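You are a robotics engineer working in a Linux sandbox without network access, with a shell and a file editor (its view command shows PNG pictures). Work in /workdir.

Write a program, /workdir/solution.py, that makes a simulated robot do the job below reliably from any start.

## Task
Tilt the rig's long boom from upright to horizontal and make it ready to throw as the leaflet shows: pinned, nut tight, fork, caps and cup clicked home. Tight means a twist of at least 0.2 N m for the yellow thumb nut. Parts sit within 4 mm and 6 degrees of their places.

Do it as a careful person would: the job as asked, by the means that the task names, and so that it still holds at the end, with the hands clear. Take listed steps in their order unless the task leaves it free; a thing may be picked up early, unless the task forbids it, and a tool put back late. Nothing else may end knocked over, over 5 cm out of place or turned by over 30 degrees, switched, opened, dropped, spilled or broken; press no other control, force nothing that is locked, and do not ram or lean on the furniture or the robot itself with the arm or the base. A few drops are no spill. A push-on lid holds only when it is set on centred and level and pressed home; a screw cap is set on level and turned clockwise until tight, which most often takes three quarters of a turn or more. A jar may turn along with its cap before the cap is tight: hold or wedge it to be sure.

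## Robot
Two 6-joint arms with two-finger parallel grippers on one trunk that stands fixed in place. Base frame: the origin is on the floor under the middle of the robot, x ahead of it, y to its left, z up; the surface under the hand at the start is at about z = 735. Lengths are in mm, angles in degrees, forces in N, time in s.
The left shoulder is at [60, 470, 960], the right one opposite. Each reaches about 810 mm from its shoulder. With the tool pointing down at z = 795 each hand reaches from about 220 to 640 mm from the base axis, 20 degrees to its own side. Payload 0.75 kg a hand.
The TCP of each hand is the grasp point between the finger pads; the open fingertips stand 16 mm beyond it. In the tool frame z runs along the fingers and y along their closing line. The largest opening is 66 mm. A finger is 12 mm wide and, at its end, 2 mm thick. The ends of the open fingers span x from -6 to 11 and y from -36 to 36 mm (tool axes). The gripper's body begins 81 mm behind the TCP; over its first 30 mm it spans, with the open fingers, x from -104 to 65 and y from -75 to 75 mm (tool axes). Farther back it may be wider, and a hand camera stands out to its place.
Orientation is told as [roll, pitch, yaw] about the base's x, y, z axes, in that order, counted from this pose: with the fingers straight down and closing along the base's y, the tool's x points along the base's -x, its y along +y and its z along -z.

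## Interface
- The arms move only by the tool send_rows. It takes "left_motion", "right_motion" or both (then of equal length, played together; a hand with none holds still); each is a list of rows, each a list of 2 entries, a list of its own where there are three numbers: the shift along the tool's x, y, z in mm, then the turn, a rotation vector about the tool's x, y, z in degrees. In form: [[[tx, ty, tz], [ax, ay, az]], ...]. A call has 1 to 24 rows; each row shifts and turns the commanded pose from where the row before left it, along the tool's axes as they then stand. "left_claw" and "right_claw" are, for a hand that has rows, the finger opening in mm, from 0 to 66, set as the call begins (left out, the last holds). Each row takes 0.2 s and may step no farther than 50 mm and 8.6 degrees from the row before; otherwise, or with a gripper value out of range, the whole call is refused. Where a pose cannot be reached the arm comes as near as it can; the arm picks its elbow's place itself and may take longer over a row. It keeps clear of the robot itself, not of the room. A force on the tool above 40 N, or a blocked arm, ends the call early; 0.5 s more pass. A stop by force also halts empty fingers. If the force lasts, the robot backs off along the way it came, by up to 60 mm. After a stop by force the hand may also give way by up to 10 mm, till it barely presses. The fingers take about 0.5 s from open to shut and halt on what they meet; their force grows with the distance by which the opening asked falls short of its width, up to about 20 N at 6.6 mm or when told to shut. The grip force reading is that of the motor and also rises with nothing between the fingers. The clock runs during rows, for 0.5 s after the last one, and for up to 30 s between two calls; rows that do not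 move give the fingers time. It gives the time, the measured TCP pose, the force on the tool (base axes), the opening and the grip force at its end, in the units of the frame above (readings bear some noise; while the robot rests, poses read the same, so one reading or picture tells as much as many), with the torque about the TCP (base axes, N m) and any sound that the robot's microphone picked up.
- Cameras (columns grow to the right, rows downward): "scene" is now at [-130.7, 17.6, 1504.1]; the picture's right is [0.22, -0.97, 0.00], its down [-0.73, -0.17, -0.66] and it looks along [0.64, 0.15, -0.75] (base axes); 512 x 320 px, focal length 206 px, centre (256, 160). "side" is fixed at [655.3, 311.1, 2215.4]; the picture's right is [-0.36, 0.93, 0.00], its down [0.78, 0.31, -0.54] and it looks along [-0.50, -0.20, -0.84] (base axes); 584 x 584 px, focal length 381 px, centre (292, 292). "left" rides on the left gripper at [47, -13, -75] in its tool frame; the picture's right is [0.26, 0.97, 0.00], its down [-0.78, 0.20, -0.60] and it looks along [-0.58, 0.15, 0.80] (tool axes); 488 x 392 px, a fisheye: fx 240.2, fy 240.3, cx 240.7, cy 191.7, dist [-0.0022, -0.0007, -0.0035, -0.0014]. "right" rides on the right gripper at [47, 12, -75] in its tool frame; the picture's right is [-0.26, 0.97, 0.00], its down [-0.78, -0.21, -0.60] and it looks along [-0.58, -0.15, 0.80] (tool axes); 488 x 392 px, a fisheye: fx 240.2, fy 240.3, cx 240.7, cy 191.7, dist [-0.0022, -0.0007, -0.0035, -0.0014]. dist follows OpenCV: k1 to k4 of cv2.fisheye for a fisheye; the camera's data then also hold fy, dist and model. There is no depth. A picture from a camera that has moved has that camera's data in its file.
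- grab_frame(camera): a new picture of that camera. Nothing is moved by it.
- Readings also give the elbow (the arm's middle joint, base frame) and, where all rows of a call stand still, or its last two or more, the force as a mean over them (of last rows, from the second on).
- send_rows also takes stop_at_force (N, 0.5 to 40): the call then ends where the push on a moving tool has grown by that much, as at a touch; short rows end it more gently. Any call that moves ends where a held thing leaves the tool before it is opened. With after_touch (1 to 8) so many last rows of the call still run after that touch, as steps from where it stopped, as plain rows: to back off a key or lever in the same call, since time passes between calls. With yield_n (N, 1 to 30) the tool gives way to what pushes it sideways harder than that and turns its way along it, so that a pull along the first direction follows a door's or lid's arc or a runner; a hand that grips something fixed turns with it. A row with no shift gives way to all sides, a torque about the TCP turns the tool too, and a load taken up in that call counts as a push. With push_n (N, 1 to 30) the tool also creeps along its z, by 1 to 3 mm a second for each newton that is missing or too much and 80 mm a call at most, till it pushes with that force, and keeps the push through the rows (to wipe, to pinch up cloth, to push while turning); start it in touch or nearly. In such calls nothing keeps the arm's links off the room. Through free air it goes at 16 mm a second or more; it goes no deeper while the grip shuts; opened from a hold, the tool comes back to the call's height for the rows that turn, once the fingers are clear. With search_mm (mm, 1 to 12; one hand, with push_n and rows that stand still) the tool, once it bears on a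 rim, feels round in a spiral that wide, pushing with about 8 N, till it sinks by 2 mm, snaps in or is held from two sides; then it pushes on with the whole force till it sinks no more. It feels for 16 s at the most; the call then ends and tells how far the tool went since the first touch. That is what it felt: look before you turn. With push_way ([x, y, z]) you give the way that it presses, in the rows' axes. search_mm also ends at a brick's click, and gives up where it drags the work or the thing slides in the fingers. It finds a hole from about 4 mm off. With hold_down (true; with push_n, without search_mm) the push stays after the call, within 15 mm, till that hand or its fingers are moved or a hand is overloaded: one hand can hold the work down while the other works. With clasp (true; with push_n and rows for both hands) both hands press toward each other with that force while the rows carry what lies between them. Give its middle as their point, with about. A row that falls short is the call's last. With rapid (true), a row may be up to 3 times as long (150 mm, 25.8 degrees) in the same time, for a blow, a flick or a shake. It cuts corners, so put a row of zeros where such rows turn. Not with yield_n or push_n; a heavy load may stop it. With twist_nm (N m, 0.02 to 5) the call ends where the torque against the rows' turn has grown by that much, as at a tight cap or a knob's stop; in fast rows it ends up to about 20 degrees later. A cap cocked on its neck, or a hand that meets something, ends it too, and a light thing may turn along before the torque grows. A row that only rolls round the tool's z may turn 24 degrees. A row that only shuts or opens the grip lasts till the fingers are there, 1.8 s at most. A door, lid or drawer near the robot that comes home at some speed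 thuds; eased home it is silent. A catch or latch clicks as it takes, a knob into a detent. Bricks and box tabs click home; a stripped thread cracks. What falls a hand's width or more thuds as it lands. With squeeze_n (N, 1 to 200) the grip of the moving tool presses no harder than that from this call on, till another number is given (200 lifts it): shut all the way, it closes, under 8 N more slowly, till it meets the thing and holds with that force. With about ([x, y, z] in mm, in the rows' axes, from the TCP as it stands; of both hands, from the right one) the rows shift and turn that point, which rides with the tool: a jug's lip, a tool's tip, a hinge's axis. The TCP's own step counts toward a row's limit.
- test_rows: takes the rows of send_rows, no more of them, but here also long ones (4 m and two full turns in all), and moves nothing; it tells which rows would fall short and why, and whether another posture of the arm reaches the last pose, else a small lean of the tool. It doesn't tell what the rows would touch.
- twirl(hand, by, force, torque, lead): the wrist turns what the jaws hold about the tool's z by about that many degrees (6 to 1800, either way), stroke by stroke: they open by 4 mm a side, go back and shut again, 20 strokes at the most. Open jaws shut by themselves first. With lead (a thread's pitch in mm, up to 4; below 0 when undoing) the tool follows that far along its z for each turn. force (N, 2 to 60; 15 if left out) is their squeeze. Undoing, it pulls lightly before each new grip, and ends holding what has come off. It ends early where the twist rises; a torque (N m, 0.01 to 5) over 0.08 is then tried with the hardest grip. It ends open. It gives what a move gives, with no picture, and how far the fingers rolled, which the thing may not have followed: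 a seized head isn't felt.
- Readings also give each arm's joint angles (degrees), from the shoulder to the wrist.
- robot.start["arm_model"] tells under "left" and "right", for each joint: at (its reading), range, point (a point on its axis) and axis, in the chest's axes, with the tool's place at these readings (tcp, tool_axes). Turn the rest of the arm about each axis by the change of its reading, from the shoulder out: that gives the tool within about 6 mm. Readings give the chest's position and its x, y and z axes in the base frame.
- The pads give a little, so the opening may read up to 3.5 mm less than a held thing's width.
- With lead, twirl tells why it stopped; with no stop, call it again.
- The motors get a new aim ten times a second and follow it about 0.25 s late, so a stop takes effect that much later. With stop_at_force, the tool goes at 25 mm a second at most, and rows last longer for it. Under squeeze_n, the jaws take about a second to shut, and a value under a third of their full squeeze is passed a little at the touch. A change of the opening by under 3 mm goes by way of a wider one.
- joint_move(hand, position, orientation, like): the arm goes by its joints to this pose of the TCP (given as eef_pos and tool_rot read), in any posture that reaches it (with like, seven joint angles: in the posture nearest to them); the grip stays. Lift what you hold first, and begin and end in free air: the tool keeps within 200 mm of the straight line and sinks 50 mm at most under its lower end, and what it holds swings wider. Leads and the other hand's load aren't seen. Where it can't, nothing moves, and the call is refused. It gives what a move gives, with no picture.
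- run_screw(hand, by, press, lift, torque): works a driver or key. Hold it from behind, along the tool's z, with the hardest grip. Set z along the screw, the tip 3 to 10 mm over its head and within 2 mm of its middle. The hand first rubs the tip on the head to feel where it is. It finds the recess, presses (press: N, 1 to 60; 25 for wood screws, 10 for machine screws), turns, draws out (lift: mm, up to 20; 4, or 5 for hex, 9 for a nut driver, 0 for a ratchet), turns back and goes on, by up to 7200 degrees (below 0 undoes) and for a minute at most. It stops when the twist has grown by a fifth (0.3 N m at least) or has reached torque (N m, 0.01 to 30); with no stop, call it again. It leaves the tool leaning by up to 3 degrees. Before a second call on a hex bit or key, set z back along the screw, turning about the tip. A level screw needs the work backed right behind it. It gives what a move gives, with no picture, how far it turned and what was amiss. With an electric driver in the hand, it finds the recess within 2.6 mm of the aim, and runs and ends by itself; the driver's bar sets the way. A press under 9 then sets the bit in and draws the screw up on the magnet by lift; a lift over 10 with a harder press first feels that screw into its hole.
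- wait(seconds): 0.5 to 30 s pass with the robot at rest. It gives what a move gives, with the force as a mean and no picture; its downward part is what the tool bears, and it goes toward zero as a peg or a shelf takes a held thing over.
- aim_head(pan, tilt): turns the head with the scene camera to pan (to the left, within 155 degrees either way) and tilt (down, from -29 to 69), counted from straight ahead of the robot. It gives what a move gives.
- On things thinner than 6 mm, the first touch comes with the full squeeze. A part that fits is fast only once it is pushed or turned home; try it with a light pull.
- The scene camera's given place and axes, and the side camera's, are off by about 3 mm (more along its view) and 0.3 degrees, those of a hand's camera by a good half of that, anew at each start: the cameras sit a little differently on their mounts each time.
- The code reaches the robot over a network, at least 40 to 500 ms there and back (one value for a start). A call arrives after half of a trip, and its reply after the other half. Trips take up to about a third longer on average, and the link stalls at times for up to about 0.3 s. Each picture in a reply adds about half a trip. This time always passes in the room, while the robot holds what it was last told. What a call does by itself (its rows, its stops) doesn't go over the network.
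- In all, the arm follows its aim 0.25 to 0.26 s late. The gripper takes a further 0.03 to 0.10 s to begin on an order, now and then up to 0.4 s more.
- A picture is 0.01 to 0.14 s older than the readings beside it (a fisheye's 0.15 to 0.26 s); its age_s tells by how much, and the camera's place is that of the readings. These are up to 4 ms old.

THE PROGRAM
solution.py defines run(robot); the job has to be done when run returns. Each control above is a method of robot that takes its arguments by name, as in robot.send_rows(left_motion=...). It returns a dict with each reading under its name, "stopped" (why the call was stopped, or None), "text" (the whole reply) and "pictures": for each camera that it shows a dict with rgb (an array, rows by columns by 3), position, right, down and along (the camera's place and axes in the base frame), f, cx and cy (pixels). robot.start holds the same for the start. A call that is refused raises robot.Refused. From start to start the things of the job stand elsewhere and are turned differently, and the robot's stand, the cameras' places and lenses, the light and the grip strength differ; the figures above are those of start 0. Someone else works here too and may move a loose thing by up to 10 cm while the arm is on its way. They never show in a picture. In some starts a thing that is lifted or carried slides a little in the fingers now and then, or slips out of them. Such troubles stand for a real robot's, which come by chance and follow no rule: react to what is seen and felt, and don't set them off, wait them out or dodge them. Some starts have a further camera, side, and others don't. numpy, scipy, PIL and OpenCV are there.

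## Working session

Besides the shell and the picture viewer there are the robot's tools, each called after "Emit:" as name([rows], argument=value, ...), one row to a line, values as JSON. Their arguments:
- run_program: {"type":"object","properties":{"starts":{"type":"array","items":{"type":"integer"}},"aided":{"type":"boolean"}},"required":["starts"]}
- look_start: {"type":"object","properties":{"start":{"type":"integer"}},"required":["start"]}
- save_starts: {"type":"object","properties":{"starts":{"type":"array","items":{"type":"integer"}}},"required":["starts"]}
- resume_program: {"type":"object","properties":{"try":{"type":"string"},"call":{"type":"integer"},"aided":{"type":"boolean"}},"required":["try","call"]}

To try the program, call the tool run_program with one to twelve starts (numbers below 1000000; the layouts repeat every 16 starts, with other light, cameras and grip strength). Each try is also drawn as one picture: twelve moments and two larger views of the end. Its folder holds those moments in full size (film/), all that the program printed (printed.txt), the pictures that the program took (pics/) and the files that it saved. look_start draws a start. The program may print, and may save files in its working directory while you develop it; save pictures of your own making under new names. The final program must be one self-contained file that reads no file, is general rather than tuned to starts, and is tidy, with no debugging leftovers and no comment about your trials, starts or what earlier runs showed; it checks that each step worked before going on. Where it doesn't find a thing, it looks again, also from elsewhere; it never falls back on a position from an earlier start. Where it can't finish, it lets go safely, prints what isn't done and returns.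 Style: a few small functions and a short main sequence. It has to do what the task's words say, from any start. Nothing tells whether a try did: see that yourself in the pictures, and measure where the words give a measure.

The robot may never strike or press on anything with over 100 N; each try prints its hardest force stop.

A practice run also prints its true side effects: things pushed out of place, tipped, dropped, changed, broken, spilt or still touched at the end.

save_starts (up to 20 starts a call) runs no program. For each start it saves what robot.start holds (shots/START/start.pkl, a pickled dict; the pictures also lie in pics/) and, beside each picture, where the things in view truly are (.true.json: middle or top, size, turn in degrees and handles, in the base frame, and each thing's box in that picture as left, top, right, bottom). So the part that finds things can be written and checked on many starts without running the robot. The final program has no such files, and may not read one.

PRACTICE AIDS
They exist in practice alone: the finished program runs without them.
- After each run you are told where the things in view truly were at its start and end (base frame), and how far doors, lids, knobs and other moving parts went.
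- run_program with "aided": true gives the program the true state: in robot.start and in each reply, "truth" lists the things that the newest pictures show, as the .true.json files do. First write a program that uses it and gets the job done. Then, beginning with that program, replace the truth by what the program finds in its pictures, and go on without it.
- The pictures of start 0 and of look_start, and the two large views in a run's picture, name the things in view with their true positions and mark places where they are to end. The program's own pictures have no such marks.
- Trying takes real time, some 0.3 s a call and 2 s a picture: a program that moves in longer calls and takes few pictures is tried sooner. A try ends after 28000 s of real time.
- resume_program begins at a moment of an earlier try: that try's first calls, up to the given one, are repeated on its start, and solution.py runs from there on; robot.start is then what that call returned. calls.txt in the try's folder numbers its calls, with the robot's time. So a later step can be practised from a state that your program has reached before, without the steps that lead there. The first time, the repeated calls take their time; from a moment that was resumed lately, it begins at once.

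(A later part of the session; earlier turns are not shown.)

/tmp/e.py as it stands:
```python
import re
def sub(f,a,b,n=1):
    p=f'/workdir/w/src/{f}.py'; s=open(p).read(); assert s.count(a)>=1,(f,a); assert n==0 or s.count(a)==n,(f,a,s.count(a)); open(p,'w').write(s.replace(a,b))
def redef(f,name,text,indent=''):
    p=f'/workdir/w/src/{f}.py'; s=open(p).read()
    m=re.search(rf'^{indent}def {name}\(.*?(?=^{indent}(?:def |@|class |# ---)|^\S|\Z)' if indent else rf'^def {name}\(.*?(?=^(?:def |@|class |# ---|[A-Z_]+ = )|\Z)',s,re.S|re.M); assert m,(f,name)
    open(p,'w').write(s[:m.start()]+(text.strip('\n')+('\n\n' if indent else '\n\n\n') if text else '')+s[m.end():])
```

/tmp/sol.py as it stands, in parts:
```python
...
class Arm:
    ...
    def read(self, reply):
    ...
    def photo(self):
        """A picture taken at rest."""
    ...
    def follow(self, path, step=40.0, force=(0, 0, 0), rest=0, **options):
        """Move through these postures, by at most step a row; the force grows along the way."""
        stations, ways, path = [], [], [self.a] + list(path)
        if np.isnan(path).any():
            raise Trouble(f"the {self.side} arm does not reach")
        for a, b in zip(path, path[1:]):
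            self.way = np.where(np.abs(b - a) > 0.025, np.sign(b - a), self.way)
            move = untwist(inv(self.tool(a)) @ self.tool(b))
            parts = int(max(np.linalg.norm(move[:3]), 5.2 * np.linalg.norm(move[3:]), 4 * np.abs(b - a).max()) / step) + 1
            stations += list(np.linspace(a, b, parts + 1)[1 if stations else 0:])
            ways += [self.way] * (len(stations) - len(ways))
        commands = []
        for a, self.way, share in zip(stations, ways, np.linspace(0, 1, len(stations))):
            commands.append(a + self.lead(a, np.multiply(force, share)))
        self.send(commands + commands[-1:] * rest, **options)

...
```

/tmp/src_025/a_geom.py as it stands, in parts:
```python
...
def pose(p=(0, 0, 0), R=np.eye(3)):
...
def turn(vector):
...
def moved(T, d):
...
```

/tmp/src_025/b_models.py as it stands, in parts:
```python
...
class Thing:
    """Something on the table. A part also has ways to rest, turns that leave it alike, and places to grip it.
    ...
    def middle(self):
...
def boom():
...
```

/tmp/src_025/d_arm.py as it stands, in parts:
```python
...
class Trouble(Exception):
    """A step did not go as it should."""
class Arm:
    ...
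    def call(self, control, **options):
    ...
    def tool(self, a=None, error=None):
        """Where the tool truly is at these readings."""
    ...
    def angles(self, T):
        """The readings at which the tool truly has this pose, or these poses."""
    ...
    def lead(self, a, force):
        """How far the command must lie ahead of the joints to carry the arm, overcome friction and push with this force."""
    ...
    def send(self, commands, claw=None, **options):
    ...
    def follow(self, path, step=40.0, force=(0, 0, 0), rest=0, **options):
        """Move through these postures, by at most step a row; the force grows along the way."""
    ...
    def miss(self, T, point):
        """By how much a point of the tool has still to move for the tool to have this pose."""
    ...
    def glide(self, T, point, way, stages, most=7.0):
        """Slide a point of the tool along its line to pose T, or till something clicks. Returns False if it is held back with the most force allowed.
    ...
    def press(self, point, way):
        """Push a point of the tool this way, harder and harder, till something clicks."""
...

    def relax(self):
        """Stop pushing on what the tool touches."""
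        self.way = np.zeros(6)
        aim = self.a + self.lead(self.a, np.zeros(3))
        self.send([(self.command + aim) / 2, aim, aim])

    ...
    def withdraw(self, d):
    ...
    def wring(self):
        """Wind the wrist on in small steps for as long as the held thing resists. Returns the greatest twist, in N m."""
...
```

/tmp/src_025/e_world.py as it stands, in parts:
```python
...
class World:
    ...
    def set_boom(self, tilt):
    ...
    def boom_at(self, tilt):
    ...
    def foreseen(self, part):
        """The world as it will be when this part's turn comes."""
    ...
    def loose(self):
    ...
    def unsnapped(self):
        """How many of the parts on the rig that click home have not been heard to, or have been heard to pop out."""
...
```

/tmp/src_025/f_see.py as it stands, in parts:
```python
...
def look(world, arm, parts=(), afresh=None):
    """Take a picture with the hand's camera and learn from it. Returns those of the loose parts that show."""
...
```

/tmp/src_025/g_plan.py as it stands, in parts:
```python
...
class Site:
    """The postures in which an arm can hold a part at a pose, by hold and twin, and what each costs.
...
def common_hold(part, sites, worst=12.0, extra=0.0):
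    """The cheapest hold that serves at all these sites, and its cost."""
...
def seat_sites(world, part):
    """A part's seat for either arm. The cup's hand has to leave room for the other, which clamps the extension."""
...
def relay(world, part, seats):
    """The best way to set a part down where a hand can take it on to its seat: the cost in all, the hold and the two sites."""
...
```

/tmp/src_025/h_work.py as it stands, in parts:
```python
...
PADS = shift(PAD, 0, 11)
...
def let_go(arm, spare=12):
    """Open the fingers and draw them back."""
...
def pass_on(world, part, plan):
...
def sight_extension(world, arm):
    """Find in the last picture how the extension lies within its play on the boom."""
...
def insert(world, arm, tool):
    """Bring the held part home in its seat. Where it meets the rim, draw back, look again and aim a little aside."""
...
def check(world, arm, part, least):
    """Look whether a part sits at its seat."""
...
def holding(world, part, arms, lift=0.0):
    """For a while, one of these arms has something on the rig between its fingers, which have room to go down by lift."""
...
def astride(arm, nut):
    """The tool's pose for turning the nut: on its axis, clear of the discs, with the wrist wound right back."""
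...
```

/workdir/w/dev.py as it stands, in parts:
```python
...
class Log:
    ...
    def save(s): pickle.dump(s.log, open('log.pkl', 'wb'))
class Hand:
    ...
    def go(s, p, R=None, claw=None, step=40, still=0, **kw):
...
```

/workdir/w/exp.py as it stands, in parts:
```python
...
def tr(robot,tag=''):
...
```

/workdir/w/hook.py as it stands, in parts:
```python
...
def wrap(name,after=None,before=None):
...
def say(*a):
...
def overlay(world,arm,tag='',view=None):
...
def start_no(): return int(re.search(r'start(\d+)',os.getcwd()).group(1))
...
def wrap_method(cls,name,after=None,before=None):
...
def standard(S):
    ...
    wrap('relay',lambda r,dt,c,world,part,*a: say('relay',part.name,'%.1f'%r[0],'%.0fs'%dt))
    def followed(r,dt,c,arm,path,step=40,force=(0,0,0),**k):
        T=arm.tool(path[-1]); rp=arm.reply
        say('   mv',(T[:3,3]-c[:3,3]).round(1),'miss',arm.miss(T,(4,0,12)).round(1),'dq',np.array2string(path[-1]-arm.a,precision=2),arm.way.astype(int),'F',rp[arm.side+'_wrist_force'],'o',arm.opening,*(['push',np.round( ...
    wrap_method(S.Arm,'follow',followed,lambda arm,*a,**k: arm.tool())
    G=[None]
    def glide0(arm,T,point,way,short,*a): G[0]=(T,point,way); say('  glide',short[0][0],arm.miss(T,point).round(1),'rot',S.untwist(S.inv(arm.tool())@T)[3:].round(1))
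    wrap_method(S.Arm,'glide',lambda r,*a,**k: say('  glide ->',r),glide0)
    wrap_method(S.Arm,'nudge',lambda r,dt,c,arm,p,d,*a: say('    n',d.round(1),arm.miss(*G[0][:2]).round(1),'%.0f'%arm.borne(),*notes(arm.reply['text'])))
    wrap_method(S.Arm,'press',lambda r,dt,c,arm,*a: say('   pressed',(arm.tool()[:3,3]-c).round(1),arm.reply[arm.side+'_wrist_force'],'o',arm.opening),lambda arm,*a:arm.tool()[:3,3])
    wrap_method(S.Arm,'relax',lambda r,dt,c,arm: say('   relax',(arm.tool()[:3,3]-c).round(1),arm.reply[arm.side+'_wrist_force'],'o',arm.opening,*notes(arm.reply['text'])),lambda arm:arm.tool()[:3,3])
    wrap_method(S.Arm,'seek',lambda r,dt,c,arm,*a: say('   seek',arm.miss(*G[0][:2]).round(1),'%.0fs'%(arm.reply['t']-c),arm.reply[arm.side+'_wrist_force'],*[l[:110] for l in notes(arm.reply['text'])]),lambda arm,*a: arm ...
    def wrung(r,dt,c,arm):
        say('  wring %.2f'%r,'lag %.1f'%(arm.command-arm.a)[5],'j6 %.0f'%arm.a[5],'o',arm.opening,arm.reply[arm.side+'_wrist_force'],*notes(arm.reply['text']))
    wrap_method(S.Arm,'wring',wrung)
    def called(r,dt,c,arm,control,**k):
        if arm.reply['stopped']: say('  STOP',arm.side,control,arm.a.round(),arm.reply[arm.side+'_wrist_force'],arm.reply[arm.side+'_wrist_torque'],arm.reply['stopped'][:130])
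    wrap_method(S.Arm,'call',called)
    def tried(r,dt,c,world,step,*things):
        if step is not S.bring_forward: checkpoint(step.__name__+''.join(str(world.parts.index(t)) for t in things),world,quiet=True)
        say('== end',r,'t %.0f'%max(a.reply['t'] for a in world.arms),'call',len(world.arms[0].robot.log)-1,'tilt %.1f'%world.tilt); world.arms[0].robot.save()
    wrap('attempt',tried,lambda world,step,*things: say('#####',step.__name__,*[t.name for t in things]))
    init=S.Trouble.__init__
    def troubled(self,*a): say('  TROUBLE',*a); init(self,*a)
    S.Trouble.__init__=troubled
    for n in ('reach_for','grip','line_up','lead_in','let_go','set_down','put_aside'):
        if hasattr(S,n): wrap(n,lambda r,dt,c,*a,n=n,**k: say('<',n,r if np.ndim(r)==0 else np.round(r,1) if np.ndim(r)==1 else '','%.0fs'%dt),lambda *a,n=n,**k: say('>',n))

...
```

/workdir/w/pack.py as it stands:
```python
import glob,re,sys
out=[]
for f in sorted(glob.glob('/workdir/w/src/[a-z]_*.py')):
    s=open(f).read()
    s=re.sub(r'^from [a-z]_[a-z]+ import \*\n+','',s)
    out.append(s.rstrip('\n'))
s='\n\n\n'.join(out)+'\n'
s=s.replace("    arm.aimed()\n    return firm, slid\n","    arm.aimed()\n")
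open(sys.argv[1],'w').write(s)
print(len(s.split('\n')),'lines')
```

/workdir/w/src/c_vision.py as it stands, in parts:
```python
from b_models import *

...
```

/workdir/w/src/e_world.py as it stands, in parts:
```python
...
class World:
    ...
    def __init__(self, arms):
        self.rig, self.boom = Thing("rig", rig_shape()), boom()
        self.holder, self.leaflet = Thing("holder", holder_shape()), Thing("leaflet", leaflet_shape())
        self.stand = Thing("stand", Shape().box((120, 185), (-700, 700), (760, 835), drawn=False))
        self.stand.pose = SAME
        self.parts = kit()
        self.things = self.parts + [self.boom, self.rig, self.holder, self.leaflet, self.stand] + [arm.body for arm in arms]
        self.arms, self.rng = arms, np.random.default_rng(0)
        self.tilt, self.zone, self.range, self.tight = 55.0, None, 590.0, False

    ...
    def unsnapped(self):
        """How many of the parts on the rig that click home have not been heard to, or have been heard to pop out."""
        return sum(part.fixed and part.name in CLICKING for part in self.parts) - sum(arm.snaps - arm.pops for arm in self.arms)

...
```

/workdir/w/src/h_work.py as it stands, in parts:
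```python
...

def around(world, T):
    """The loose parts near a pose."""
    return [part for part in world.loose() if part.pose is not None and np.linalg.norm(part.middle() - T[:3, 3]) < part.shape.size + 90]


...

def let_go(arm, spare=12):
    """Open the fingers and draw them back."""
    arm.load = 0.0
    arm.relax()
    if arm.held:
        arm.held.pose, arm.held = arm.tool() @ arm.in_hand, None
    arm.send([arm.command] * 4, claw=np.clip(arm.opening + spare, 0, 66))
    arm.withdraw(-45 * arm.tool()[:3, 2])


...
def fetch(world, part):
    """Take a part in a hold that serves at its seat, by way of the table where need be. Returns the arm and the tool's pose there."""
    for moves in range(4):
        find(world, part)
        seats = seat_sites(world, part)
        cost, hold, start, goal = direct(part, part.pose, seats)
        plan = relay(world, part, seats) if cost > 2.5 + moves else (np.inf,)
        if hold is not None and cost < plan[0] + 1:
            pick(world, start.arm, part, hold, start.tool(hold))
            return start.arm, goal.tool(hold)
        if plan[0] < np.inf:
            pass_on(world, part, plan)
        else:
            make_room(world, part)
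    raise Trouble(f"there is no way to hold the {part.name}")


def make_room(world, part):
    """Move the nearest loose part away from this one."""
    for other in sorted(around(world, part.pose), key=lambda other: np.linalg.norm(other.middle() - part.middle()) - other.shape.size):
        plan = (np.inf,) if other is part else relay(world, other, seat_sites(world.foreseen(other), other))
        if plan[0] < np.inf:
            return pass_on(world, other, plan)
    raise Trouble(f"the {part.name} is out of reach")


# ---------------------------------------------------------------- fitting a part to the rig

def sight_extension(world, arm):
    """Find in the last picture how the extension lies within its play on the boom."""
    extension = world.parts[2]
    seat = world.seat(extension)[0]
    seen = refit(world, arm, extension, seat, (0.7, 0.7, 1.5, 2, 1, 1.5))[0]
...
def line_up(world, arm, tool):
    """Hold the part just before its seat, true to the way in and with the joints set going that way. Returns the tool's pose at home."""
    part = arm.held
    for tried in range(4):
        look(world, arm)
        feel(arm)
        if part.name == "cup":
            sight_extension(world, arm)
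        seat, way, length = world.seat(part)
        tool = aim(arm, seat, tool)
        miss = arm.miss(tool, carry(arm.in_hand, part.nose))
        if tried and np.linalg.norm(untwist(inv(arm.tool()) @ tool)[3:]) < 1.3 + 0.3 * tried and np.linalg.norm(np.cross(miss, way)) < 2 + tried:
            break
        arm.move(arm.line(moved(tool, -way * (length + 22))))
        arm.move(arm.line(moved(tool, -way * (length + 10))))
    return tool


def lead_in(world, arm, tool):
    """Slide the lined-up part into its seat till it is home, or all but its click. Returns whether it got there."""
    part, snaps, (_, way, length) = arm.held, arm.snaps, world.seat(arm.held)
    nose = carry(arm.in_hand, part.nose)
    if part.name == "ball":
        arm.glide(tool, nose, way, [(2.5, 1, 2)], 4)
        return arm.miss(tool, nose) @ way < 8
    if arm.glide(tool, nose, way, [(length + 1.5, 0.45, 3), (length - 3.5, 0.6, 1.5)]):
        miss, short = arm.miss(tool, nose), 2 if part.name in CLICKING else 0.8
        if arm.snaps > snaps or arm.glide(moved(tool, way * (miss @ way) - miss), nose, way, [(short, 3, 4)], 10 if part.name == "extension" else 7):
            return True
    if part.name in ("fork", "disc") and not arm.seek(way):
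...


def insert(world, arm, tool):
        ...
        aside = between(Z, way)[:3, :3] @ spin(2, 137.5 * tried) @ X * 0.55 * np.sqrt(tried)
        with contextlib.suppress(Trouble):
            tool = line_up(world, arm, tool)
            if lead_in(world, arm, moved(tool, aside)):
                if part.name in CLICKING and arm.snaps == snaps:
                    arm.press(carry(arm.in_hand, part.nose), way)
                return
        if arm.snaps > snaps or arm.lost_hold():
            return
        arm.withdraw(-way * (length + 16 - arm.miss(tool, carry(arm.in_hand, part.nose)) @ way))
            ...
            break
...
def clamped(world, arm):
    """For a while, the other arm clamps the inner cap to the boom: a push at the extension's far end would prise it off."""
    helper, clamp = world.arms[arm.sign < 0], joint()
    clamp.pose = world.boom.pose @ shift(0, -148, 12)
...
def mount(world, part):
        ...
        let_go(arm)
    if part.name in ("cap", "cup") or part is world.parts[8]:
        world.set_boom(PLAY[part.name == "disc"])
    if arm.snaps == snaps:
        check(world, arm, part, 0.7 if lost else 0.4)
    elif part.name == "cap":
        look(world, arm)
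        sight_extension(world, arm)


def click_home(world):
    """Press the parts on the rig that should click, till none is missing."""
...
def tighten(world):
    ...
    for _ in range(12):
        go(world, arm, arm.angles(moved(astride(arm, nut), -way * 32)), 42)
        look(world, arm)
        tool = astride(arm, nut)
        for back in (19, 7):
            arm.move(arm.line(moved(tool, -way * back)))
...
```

```bash
cd /workdir/w; cat > /tmp/x.py <<'E'
import sys; sys.path.insert(0,'/tmp')
from e import *
redef('b_models','joint','''
def joint(width):
    """What lies stacked on the boom, as something to pinch from below and above."""
    return Thing("joint", SPECK, twins=[turn(Y * a) for a in (0, -10, 10)], grips=[((-3, 0, 0), g * Z, width, 0) for g in (-1, 1)])
''')
sub('e_world','''        self.tilt, self.zone, self.range, self.tight = 55.0, None, 590.0, False''','''        self.tilt, self.zone, self.range, self.tight, self.silent = 55.0, None, 590.0, False, 0''')
sub('e_world','''        return sum(part.fixed and part.name in CLICKING for part in self.parts) - sum(arm.snaps - arm.pops for arm in self.arms)''',
'''        heard = sum(arm.snaps - arm.pops for arm in self.arms)
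        return sum(part.fixed and part.name in CLICKING for part in self.parts) - heard - self.silent''')
H='h_work'
sub(H,'''def around(world, T):
    """The loose parts near a pose."""
    return [part for part in world.loose() if part.pose is not None and np.linalg.norm(part.middle() - T[:3, 3]) < part.shape.size + 90]''',
'''def around(world, T, reach=90):
    """The loose parts near a pose."""
    return [part for part in world.loose() if part.pose is not None and np.linalg.norm(part.middle() - T[:3, 3]) < part.shape.size + reach]''')
sub(H,'''def let_go(arm, spare=12):''','''def let_go(arm, spare=12, back=45):''')
sub(H,'''    arm.withdraw(-45 * arm.tool()[:3, 2])''','''    arm.withdraw(-back * arm.tool()[:3, 2])''')
redef(H,'make_room','''
def make_room(world, part):
    """Move away the loose part that is most in this one's way."""
    def awkwardness(other):
        without = copy.copy(world)
        without.things = [thing for thing in world.things if thing is not other]
        cost = min(common_hold(part, [Site(without, arm, part, part.pose)])[1] for arm in world.arms)
        return min(cost, 20) + (np.linalg.norm(other.middle() - part.middle()) - other.shape.size) / 30

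    for other in sorted((other for other in around(world, part.pose, 200) if other is not part), key=awkwardness):
        plan = relay(world, other, seat_sites(world.foreseen(other), other))
        if plan[0] < np.inf:
            return pass_on(world, other, plan)
    raise Trouble(f"the {part.name} is out of reach")
''')
sub(H,'''    if arm.glide(tool, nose, way, [(length + 1.5, 0.45, 3), (length - 3.5, 0.6, 1.5)]):''','''    if part.name == "cup":
        arm.glide(tool, nose, way, [(length + 1.5, 0.45, 3), (length - 3.5, 0.6, 1.5), (2, 3, 2)], 6)
        return True
    if arm.glide(tool, nose, way, [(length + 1.5, 0.45, 3), (length - 3.5, 0.6, 1.5)]):''')
sub(H,'''                if part.name in CLICKING and arm.snaps == snaps:''','''                if part.name in ("fork", "cap") and arm.snaps == snaps:''')
sub(H,'''    helper, clamp = world.arms[arm.sign < 0], joint()''','''    helper, clamp = world.arms[arm.sign < 0], joint(36)''')
sub(H,'''    if part.name in ("cap", "cup") or part is world.parts[8]:
        world.set_boom(PLAY[part.name == "disc"])
    if arm.snaps == snaps:
        check(world, arm, part, 0.7 if lost else 0.4)
    elif part.name == "cap":
        look(world, arm)
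        sight_extension(world, arm)
''','''    if part.name in ("cap", "cup") or part is world.parts[8]:
        world.set_boom(PLAY[part.name == "disc"])
    if arm.snaps == snaps:
        check(world, arm, part, 0.7 if lost else 0.4)
    elif part.name == "cap":
        look(world, arm)
        sight_extension(world, arm)
    if part.name == "cup" and arm.snaps == snaps and world.unsnapped() == 1:
        pinch(world, part)
''')
redef(H,'click_home','''
def pinch(world, part):
    """Squeeze a cap or the cup onto its peg from above and below, so that nothing bends; the boom's play takes up the rest."""
    width, place = (34, (0, 21.5, 7)) if part.name == "cup" else (36, (0, 0, -4))
    spot = joint(width)
    spot.pose = world.boom_at(np.mean(PLAY)) @ inv(world.boom.pose) @ part.pose @ pose(place)
    with holding(world, spot, world.arms) as arm:
        arm.call("wait", seconds=1)


def click_home(world):
    """Press the parts on the rig that should click, till no click is missing or all have proved to be home."""
    fork = world.parts[0]
    for part in world.parts[3:6]:
        if world.unsnapped() > 0 and part.fixed:
            pinch(world, part)
    if world.unsnapped() > 0:
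        with holding(world, fork, world.arms, 3) as arm:
            arm.press(PADS[:3, 3], -Z)
    world.silent += world.unsnapped()
''')
sub(H,'''        go(world, arm, arm.angles(moved(astride(arm, nut), -way * 32)), 42)''','''        go(world, arm, arm.angles(moved(astride(arm, nut), -way * 27)), 42)''')
sub(H,'''        for back in (19, 7):''','''        for back in (16, 7):''')
sub(H,'''        with contextlib.suppress(Trouble):
            world.tight = arm.wring() > 0.26
            if not world.tight:
                arm.follow([np.r_[arm.a[:5], 150]], 40, 2 * way, twist_nm=0.35)
        arm.adrift = True
        let_go(arm, 16)''','''        with contextlib.suppress(Trouble):
            arm.relax(3 * way)
            world.tight = arm.wring() > 0.26
            if not world.tight:
                arm.send([np.r_[arm.command[:5], 150]], twist_nm=0.35)
                arm.glide(moved(arm.tool(), way * (arm.miss(tool, PADS[:3, 3]) @ way)), PADS[:3, 3], way, [(1.5, 3, 2)], 4)
        arm.adrift = True
        let_go(arm, 16, 25)''')
sub('d_arm','''    def relax(self):
        """Stop pushing on what the tool touches."""
        self.way = np.zeros(6)
        aim = self.a + self.lead(self.a, np.zeros(3))''','''    def relax(self, force=(0, 0, 0)):
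        """Stop pushing on what the tool touches, or push with only this force."""
        self.way = np.zeros(6)
        aim = self.a + self.lead(self.a, force)''')
E
python /tmp/x.py; grep -n 'force' src/*.py | grep -v '^src/d_arm.py.*"""' | cut -c1-170
sed -i "s/lambda r,dt,c,arm: say('   relax'/lambda r,dt,c,arm,*a: say('   relax'/; s/,lambda arm:arm.tool()\[:3,3\])/,lambda arm,*a:arm.tool()[:3,3])/" hook.py; grep -n relax hook.py
```

```text
src/d_arm.py:157:    def bend(self, a, force):
src/d_arm.py:160:        return np.cross(axes, carry(T, (PAD, 0, 12)) - points) @ force / 1000 / STIFFNESS / RAD
src/d_arm.py:162:    def lead(self, a, force):
src/d_arm.py:166:        sag = self.bend(a, np.add(force, Z * 9.81 * self.load)) + [0, -2.05 * (0.89 * elbow + 0.75 * wrist + 0.35 * tip), -0.35, 0, 0, 0]
src/d_arm.py:193:    def follow(self, path, step=40.0, force=(0, 0, 0), rest=0, **options):
src/d_arm.py:206:            commands.append(a + self.lead(a, np.multiply(force, share)))
src/d_arm.py:257:        return self.reply[self.side + "_wrist_force"][2] + 9.81 * self.load
src/d_arm.py:286:    def relax(self, force=(0, 0, 0)):
src/d_arm.py:289:        aim = self.a + self.lead(self.a, force)
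85:    wrap_method(S.Arm,'relax',lambda r,dt,c,arm,*a: say('   relax',(arm.tool()[:3,3]-c).round(1),arm.reply[arm.side+'_wrist_force'],'o',arm.opening,*notes(arm.reply['text'])),lambda arm,*a:arm.tool()[:3,3])
```

```bash
cd /workdir/w; cat > /tmp/x.py <<'E'
import sys; sys.path.insert(0,'/tmp')
from e import *
sub('h_work','''                arm.send([np.r_[arm.command[:5], 150]], twist_nm=0.35)''','''                arm.send(np.linspace(arm.command, np.r_[arm.command[:5], 150], 38), twist_nm=0.35)''')
sub('d_arm','''    def follow(self, path, step=40.0, force=(0, 0, 0), rest=0, **options):
        """Move through these postures, by at most step a row; the force grows along the way."""''','''    def follow(self, path, step=40.0, rest=0, **options):
        """Move through these postures, by at most step a row."""''')
sub('d_arm','''        for a, self.way, share in zip(stations, ways, np.linspace(0, 1, len(stations))):
            commands.append(a + self.lead(a, np.multiply(force, share)))''','''        for a, self.way in zip(stations, ways):
            commands.append(a + self.lead(a))''')
sub('d_arm','''    def lead(self, a, force):''','''    def lead(self, a, force=(0, 0, 0)):''')
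E
python /tmp/x.py; sed -i "s/def followed(r,dt,c,arm,path,step=40,force=(0,0,0),\*\*k):/def followed(r,dt,c,arm,path,step=40,*a,**k):/; s/\*(\['push',np.round(force)\] if np.any(force) else \[\]),//" hook.py; sed -i "s/'set_down','put_aside')/'set_down','put_aside','pinch')/" hook.py
python - <<'E'
s=open('/workdir/w/hook.py').read()
s=s.replace("""    def called(r,dt,c,arm,control,**k):
""","""    def called(r,dt,c,arm,control,**k):
        if 'heard' in arm.reply['text']: say('  HEARD',arm.side,[l for l in arm.reply['text'].split('\\n') if l.startswith('heard')],k.get(arm.side+'_claw'),arm.opening)
""")
open('/workdir/w/hook.py','w').write(s)
E
cat > ../solution.py <<'E'
import sys; sys.path[:0]=['/workdir/w','/workdir/w/src']
from exp import *
def run(robot):
    robot=Log(robot)
    cup=lambda arm: arm.held and arm.held.name=='cup' and arm.tool()[2,3]>820
    wrap_method(S.Arm,'nudge',lambda r,dt,c,arm,*a: cup(arm) and tr(robot))
    wrap('line_up',lambda r,dt,c,W,arm,*a: cup(arm) and (tr(robot,'lined'),[a.photo() and overlay(W,a) for a in W.arms if a.body.pose is not None]))
    wrap('pinch',lambda *a: tr(robot,'after'),lambda *a: tr(robot,'before'))
    wrap('grip',lambda r,dt,c,arm,part,w: part.name=='joint' and tr(robot,'gripped %.1f'%arm.opening))
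    if start_no()%2==0: S.steadied=lambda *a: contextlib.nullcontext()
    try: S.run(robot)
    finally: robot.save(); say('cpu %.0f'%time.process_time())
E
python pack.py /tmp/sol.py; python lint.py /tmp/sol.py | grep -v 'unused local'
```

```text
2033 lines
unused globals {'run'}
{'__dict__'}
```

Emit:
run_program(starts=[18,21,30,23], aided=true)

```text
start 18: the program ran to its end; ended at 1203 s after 740 calls; force stops 0; side effects: none; picture: runs/027_start18/film.png
truly, at the start (base frame, mm): trigger pin middle [395.0, -105.0, 744.0], turned 163.0 degrees; boom extension middle [410.0, -382.0, 744.0], turned -52.0 degrees; throwing ball middle [353.0, -181.0, 761.0], turned 94.0 degrees; counterweight disc middle [459.0, 294.0, 741.0], turned -3.0 degrees; counterweight disc middle [603.0, 317.0, 741.0], turned -108.0 degrees; counterweight disc middle [465.0, 173.0, 741.0], turned -71.0 degrees; fork post middle [518.0, -79.0, 790.0], turned -67.0 degrees; locking cap middle [449.0, -5.0, 742.0], turned -161.0 degrees; locking cap middle [570.0, -252.0, 742.0], turned 46.0 degrees; ball cup middle [485.0, 59.0, 747.0], turned -137.0 degrees; yellow thumb nut middle [356.0, 102.0, 742.0], turned 49.0 degrees; rig boom middle [559.0, 99.0, 875.0], turned to 55.0 degrees (shut -8.0, open 58.0)
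truly, at the end (base frame, mm): trigger pin middle [550.0, 25.0, 845.0], turned -90.0 degrees; boom extension middle [559.0, -92.0, 848.0], turned -90.0 degrees; throwing ball middle [353.0, -181.0, 761.0], turned 94.0 degrees; counterweight disc middle [459.0, 294.0, 741.0], turned -3.0 degrees; counterweight disc middle [603.0, 317.0, 741.0], turned -108.0 degrees; counterweight disc middle [465.0, 173.0, 741.0], turned -71.0 degrees; fork post middle [559.0, 25.0, 801.0], turned -91.0 degrees; locking cap middle [472.0, -142.0, 742.0], turned -42.0 degrees; locking cap middle [681.0, 71.0, 742.0], turned 165.0 degrees; ball cup middle [409.0, -107.0, 747.0], turned -107.0 degrees; yellow thumb nut middle [356.0, 102.0, 742.0], turned 49.0 degrees; red lead middle [403.0, -530.0, 738.0]; headlamp middle [432.0, 629.0, 750.0], turned -80.0 degrees; drive motor middle [501.0, 561.0, 752.0], turned -84.0 degrees; red plug middle [505.0, -478.0, 742.0], turned -90.0 degrees; red plug middle [505.0, -582.0, 742.0], turned -90.0 degrees
truly, parts that move: rig boom turns from -8 (shut) to 58 (open) degrees: 55 at the start, -0.2 to 55.4 on the way, -0.1 at the end
Mishap: the joint is not between the fingers.
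Mishap: the joint is not between the fingers.
Mishap: the joint is not between the fingers.
Mishap: the joint is not between the fingers.
Mishap: the joint is not between the fingers.
Mishap: the joint is not between the fingers.
Not done: click every part home, fit the disc, fit the disc, fit the disc, fit the nut, tighten the nut, fit the ball.

start 21: the program ran to its end; ended at 1808 s after 956 calls; force stops 0; side effects: none; picture: runs/027_start21/film.png
truly, at the start (base frame, mm): trigger pin middle [485.0, 131.0, 744.0], turned -164.0 degrees; boom extension middle [357.0, -134.0, 744.0], turned -85.0 degrees; throwing ball middle [514.0, -102.0, 761.0], turned -137.0 degrees; counterweight disc middle [435.0, 328.0, 741.0], turned 118.0 degrees; counterweight disc middle [379.0, 199.0, 741.0], turned 14.0 degrees; counterweight disc middle [449.0, 418.0, 741.0], turned 117.0 degrees; fork post middle [458.0, -173.0, 798.0], turned -172.0 degrees; locking cap middle [486.0, 190.0, 742.0], turned 31.0 degrees; locking cap middle [490.0, 27.0, 742.0], turned 24.0 degrees; ball cup middle [436.0, 17.0, 747.0], turned 102.0 degrees; yellow thumb nut middle [533.0, 272.0, 742.0], turned -40.0 degrees; rig boom middle [559.0, 149.0, 875.0], turned to 55.0 degrees (shut -8.0, open 58.0)
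truly, at the end (base frame, mm): trigger pin middle [551.0, 75.0, 846.0], turned -91.0 degrees; boom extension middle [559.0, -41.0, 852.0], turned -90.0 degrees; throwing ball middle [562.0, -105.0, 894.0], turned -80.0 degrees; counterweight disc middle [559.0, 241.0, 861.0], turned -145.0 degrees; counterweight disc middle [558.0, 241.0, 849.0], turned 117.0 degrees; counterweight disc middle [559.0, 241.0, 873.0], turned -129.0 degrees; fork post middle [559.0, 75.0, 801.0], turned -90.0 degrees; ball cup middle [560.0, -107.0, 865.0], turned 63.0 degrees; yellow thumb nut middle [559.0, 241.0, 886.0], turned 50.0 degrees; red lead middle [403.0, -480.0, 738.0]; headlamp middle [432.0, 679.0, 750.0], turned -80.0 degrees; drive motor middle [501.0, 611.0, 752.0], turned -84.0 degrees; red plug middle [505.0, -532.0, 742.0], turned -90.0 degrees; red plug middle [505.0, -428.0, 742.0], turned -90.0 degrees; blue plug middle [507.0, -598.0, 742.0], turned -90.0 degrees; receiver block middle [428.0, 745.0, 746.0], turned -86.0 degrees
truly, parts that move: rig boom turns from -8 (shut) to 58 (open) degrees: 55 at the start, -0.2 to 55 on the way, 1 at the end
The boom is ready to throw.

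start 30: the program ran to its end; ended at 1456 s after 767 calls; force stops 1, the hardest at 40 N; side effects: none; picture: runs/027_start30/film.png
truly, at the start (base frame, mm): trigger pin middle [522.0, -180.0, 744.0], turned -30.0 degrees; boom extension middle [417.0, -336.0, 744.0], turned -25.0 degrees; throwing ball middle [512.0, 36.0, 769.0], turned -77.0 degrees; counterweight disc middle [610.0, -25.0, 741.0], turned -42.0 degrees; counterweight disc middle [379.0, 21.0, 741.0], turned 99.0 degrees; counterweight disc middle [359.0, 135.0, 741.0], turned 157.0 degrees; fork post middle [290.0, -73.0, 790.0], turned 57.0 degrees; locking cap middle [340.0, 195.0, 742.0], turned -29.0 degrees; locking cap middle [471.0, -49.0, 742.0], turned -123.0 degrees; ball cup middle [592.0, -159.0, 747.0], turned -73.0 degrees; yellow thumb nut middle [402.0, 321.0, 742.0], turned -171.0 degrees; rig boom middle [509.0, 149.0, 875.0], turned to 55.0 degrees (shut -8.0, open 58.0); red plug middle [455.0, -428.0, 742.0], turned -90.0 degrees; red lead middle [353.0, -480.0, 738.0]
truly, at the end (base frame, mm): trigger pin middle [502.0, 75.0, 846.0], turned -91.0 degrees; boom extension middle [509.0, -41.0, 853.0], turned -90.0 degrees; throwing ball middle [380.0, -60.0, 761.0], turned -43.0 degrees; counterweight disc middle [610.0, -25.0, 741.0], turned -42.0 degrees; counterweight disc middle [510.0, 240.0, 861.0], turned 64.0 degrees; counterweight disc middle [509.0, 241.0, 849.0], turned -176.0 degrees; fork post middle [509.0, 75.0, 801.0], turned -91.0 degrees; locking cap middle [509.0, 27.0, 861.0], turned -70.0 degrees; ball cup middle [503.0, -108.0, 874.0], turned -130.0 degrees; yellow thumb nut middle [402.0, 321.0, 742.0], turned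 -171.0 degrees; red lead middle [353.0, -480.0, 738.0]; red plug middle [455.0, -532.0, 742.0], turned -90.0 degrees; drive motor middle [451.0, 611.0, 752.0], turned -84.0 degrees; headlamp middle [382.0, 679.0, 750.0], turned -80.0 degrees; red plug middle [455.0, -428.0, 742.0], turned -90.0 degrees; blue plug middle [457.0, -598.0, 742.0], turned -90.0 degrees
truly, parts that move: rig boom turns from -8 (shut) to 58 (open) degrees: 55 at the start, -0.2 to 55.8 on the way, 1 at the end
Mishap: the cap was hemmed in.
Mishap: the cap is not to be seen.
Mishap: the disc was hemmed in.
Mishap: the disc was hemmed in.
Mishap: the disc was hemmed in.
Mishap: the left arm stopped: stopped in row 8 (left hand): the held thing left the tool; the commanded pose is now the measured one.
Mishap: the disc is out of reach.
Mishap: the disc is out of reach.
Mishap: the disc is out of reach.
Mishap: the disc is out of reach.
Mishap: the disc is out of reach.
Mishap: the disc is out of reach.
Not done: fit the disc, fit the nut, tighten the nut, fit the ball.

start 23: the program ran to its end; ended at 1896 s after 979 calls; force stops 1, the hardest at 40 N; side effects: none; picture: runs/027_start23/film.png
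truly, at the start (base frame, mm): trigger pin middle [448.0, -56.0, 744.0], turned -130.0 degrees; boom extension middle [316.0, -229.0, 744.0], turned -115.0 degrees; throwing ball middle [562.0, -186.0, 761.0], turned -49.0 degrees; counterweight disc middle [303.0, 254.0, 741.0], turned -173.0 degrees; counterweight disc middle [341.0, -35.0, 741.0], turned -153.0 degrees; counterweight disc middle [366.0, 361.0, 741.0], turned 59.0 degrees; fork post middle [542.0, -118.0, 790.0], turned 61.0 degrees; locking cap middle [439.0, 231.0, 742.0], turned 62.0 degrees; locking cap middle [278.0, 63.0, 742.0], turned 97.0 degrees; ball cup middle [556.0, -354.0, 747.0], turned 173.0 degrees; yellow thumb nut middle [417.0, 172.0, 742.0], turned 167.0 degrees; rig boom middle [509.0, 99.0, 875.0], turned to 55.0 degrees (shut -8.0, open 58.0)
truly, at the end (base frame, mm): trigger pin middle [502.0, 25.0, 846.0], turned -89.0 degrees; boom extension middle [509.0, -91.0, 854.0], turned -90.0 degrees; throwing ball middle [510.0, -155.0, 904.0], turned -126.0 degrees; counterweight disc middle [509.0, 191.0, 861.0], turned -74.0 degrees; counterweight disc middle [509.0, 191.0, 849.0], turned -166.0 degrees; counterweight disc middle [510.0, 191.0, 873.0], turned 124.0 degrees; fork post middle [509.0, 25.0, 801.0], turned 90.0 degrees; ball cup middle [510.0, -156.0, 875.0], turned -66.0 degrees; yellow thumb nut middle [509.0, 191.0, 886.0], turned 74.0 degrees; red lead middle [353.0, -530.0, 738.0]; headlamp middle [382.0, 629.0, 750.0], turned -80.0 degrees; drive motor middle [451.0, 562.0, 752.0], turned -84.0 degrees; red plug middle [455.0, -478.0, 742.0], turned -90.0 degrees; red plug middle [455.0, -582.0, 742.0], turned -90.0 degrees; receiver block middle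 [378.0, 695.0, 746.0], turned -86.0 degrees; blue plug middle [457.0, -648.0, 742.0], turned -90.0 degrees
truly, parts that move: rig boom turns from -8 (shut) to 58 (open) degrees: 55 at the start, -0.3 to 55 on the way, 1 at the end
Mishap: the right arm stopped: stopped in row 1 (right hand): the force on the tool passed its limit at 40 N (the readings are from after the stop); the commanded pose is now the measured one.
The boom is ready to throw.
```

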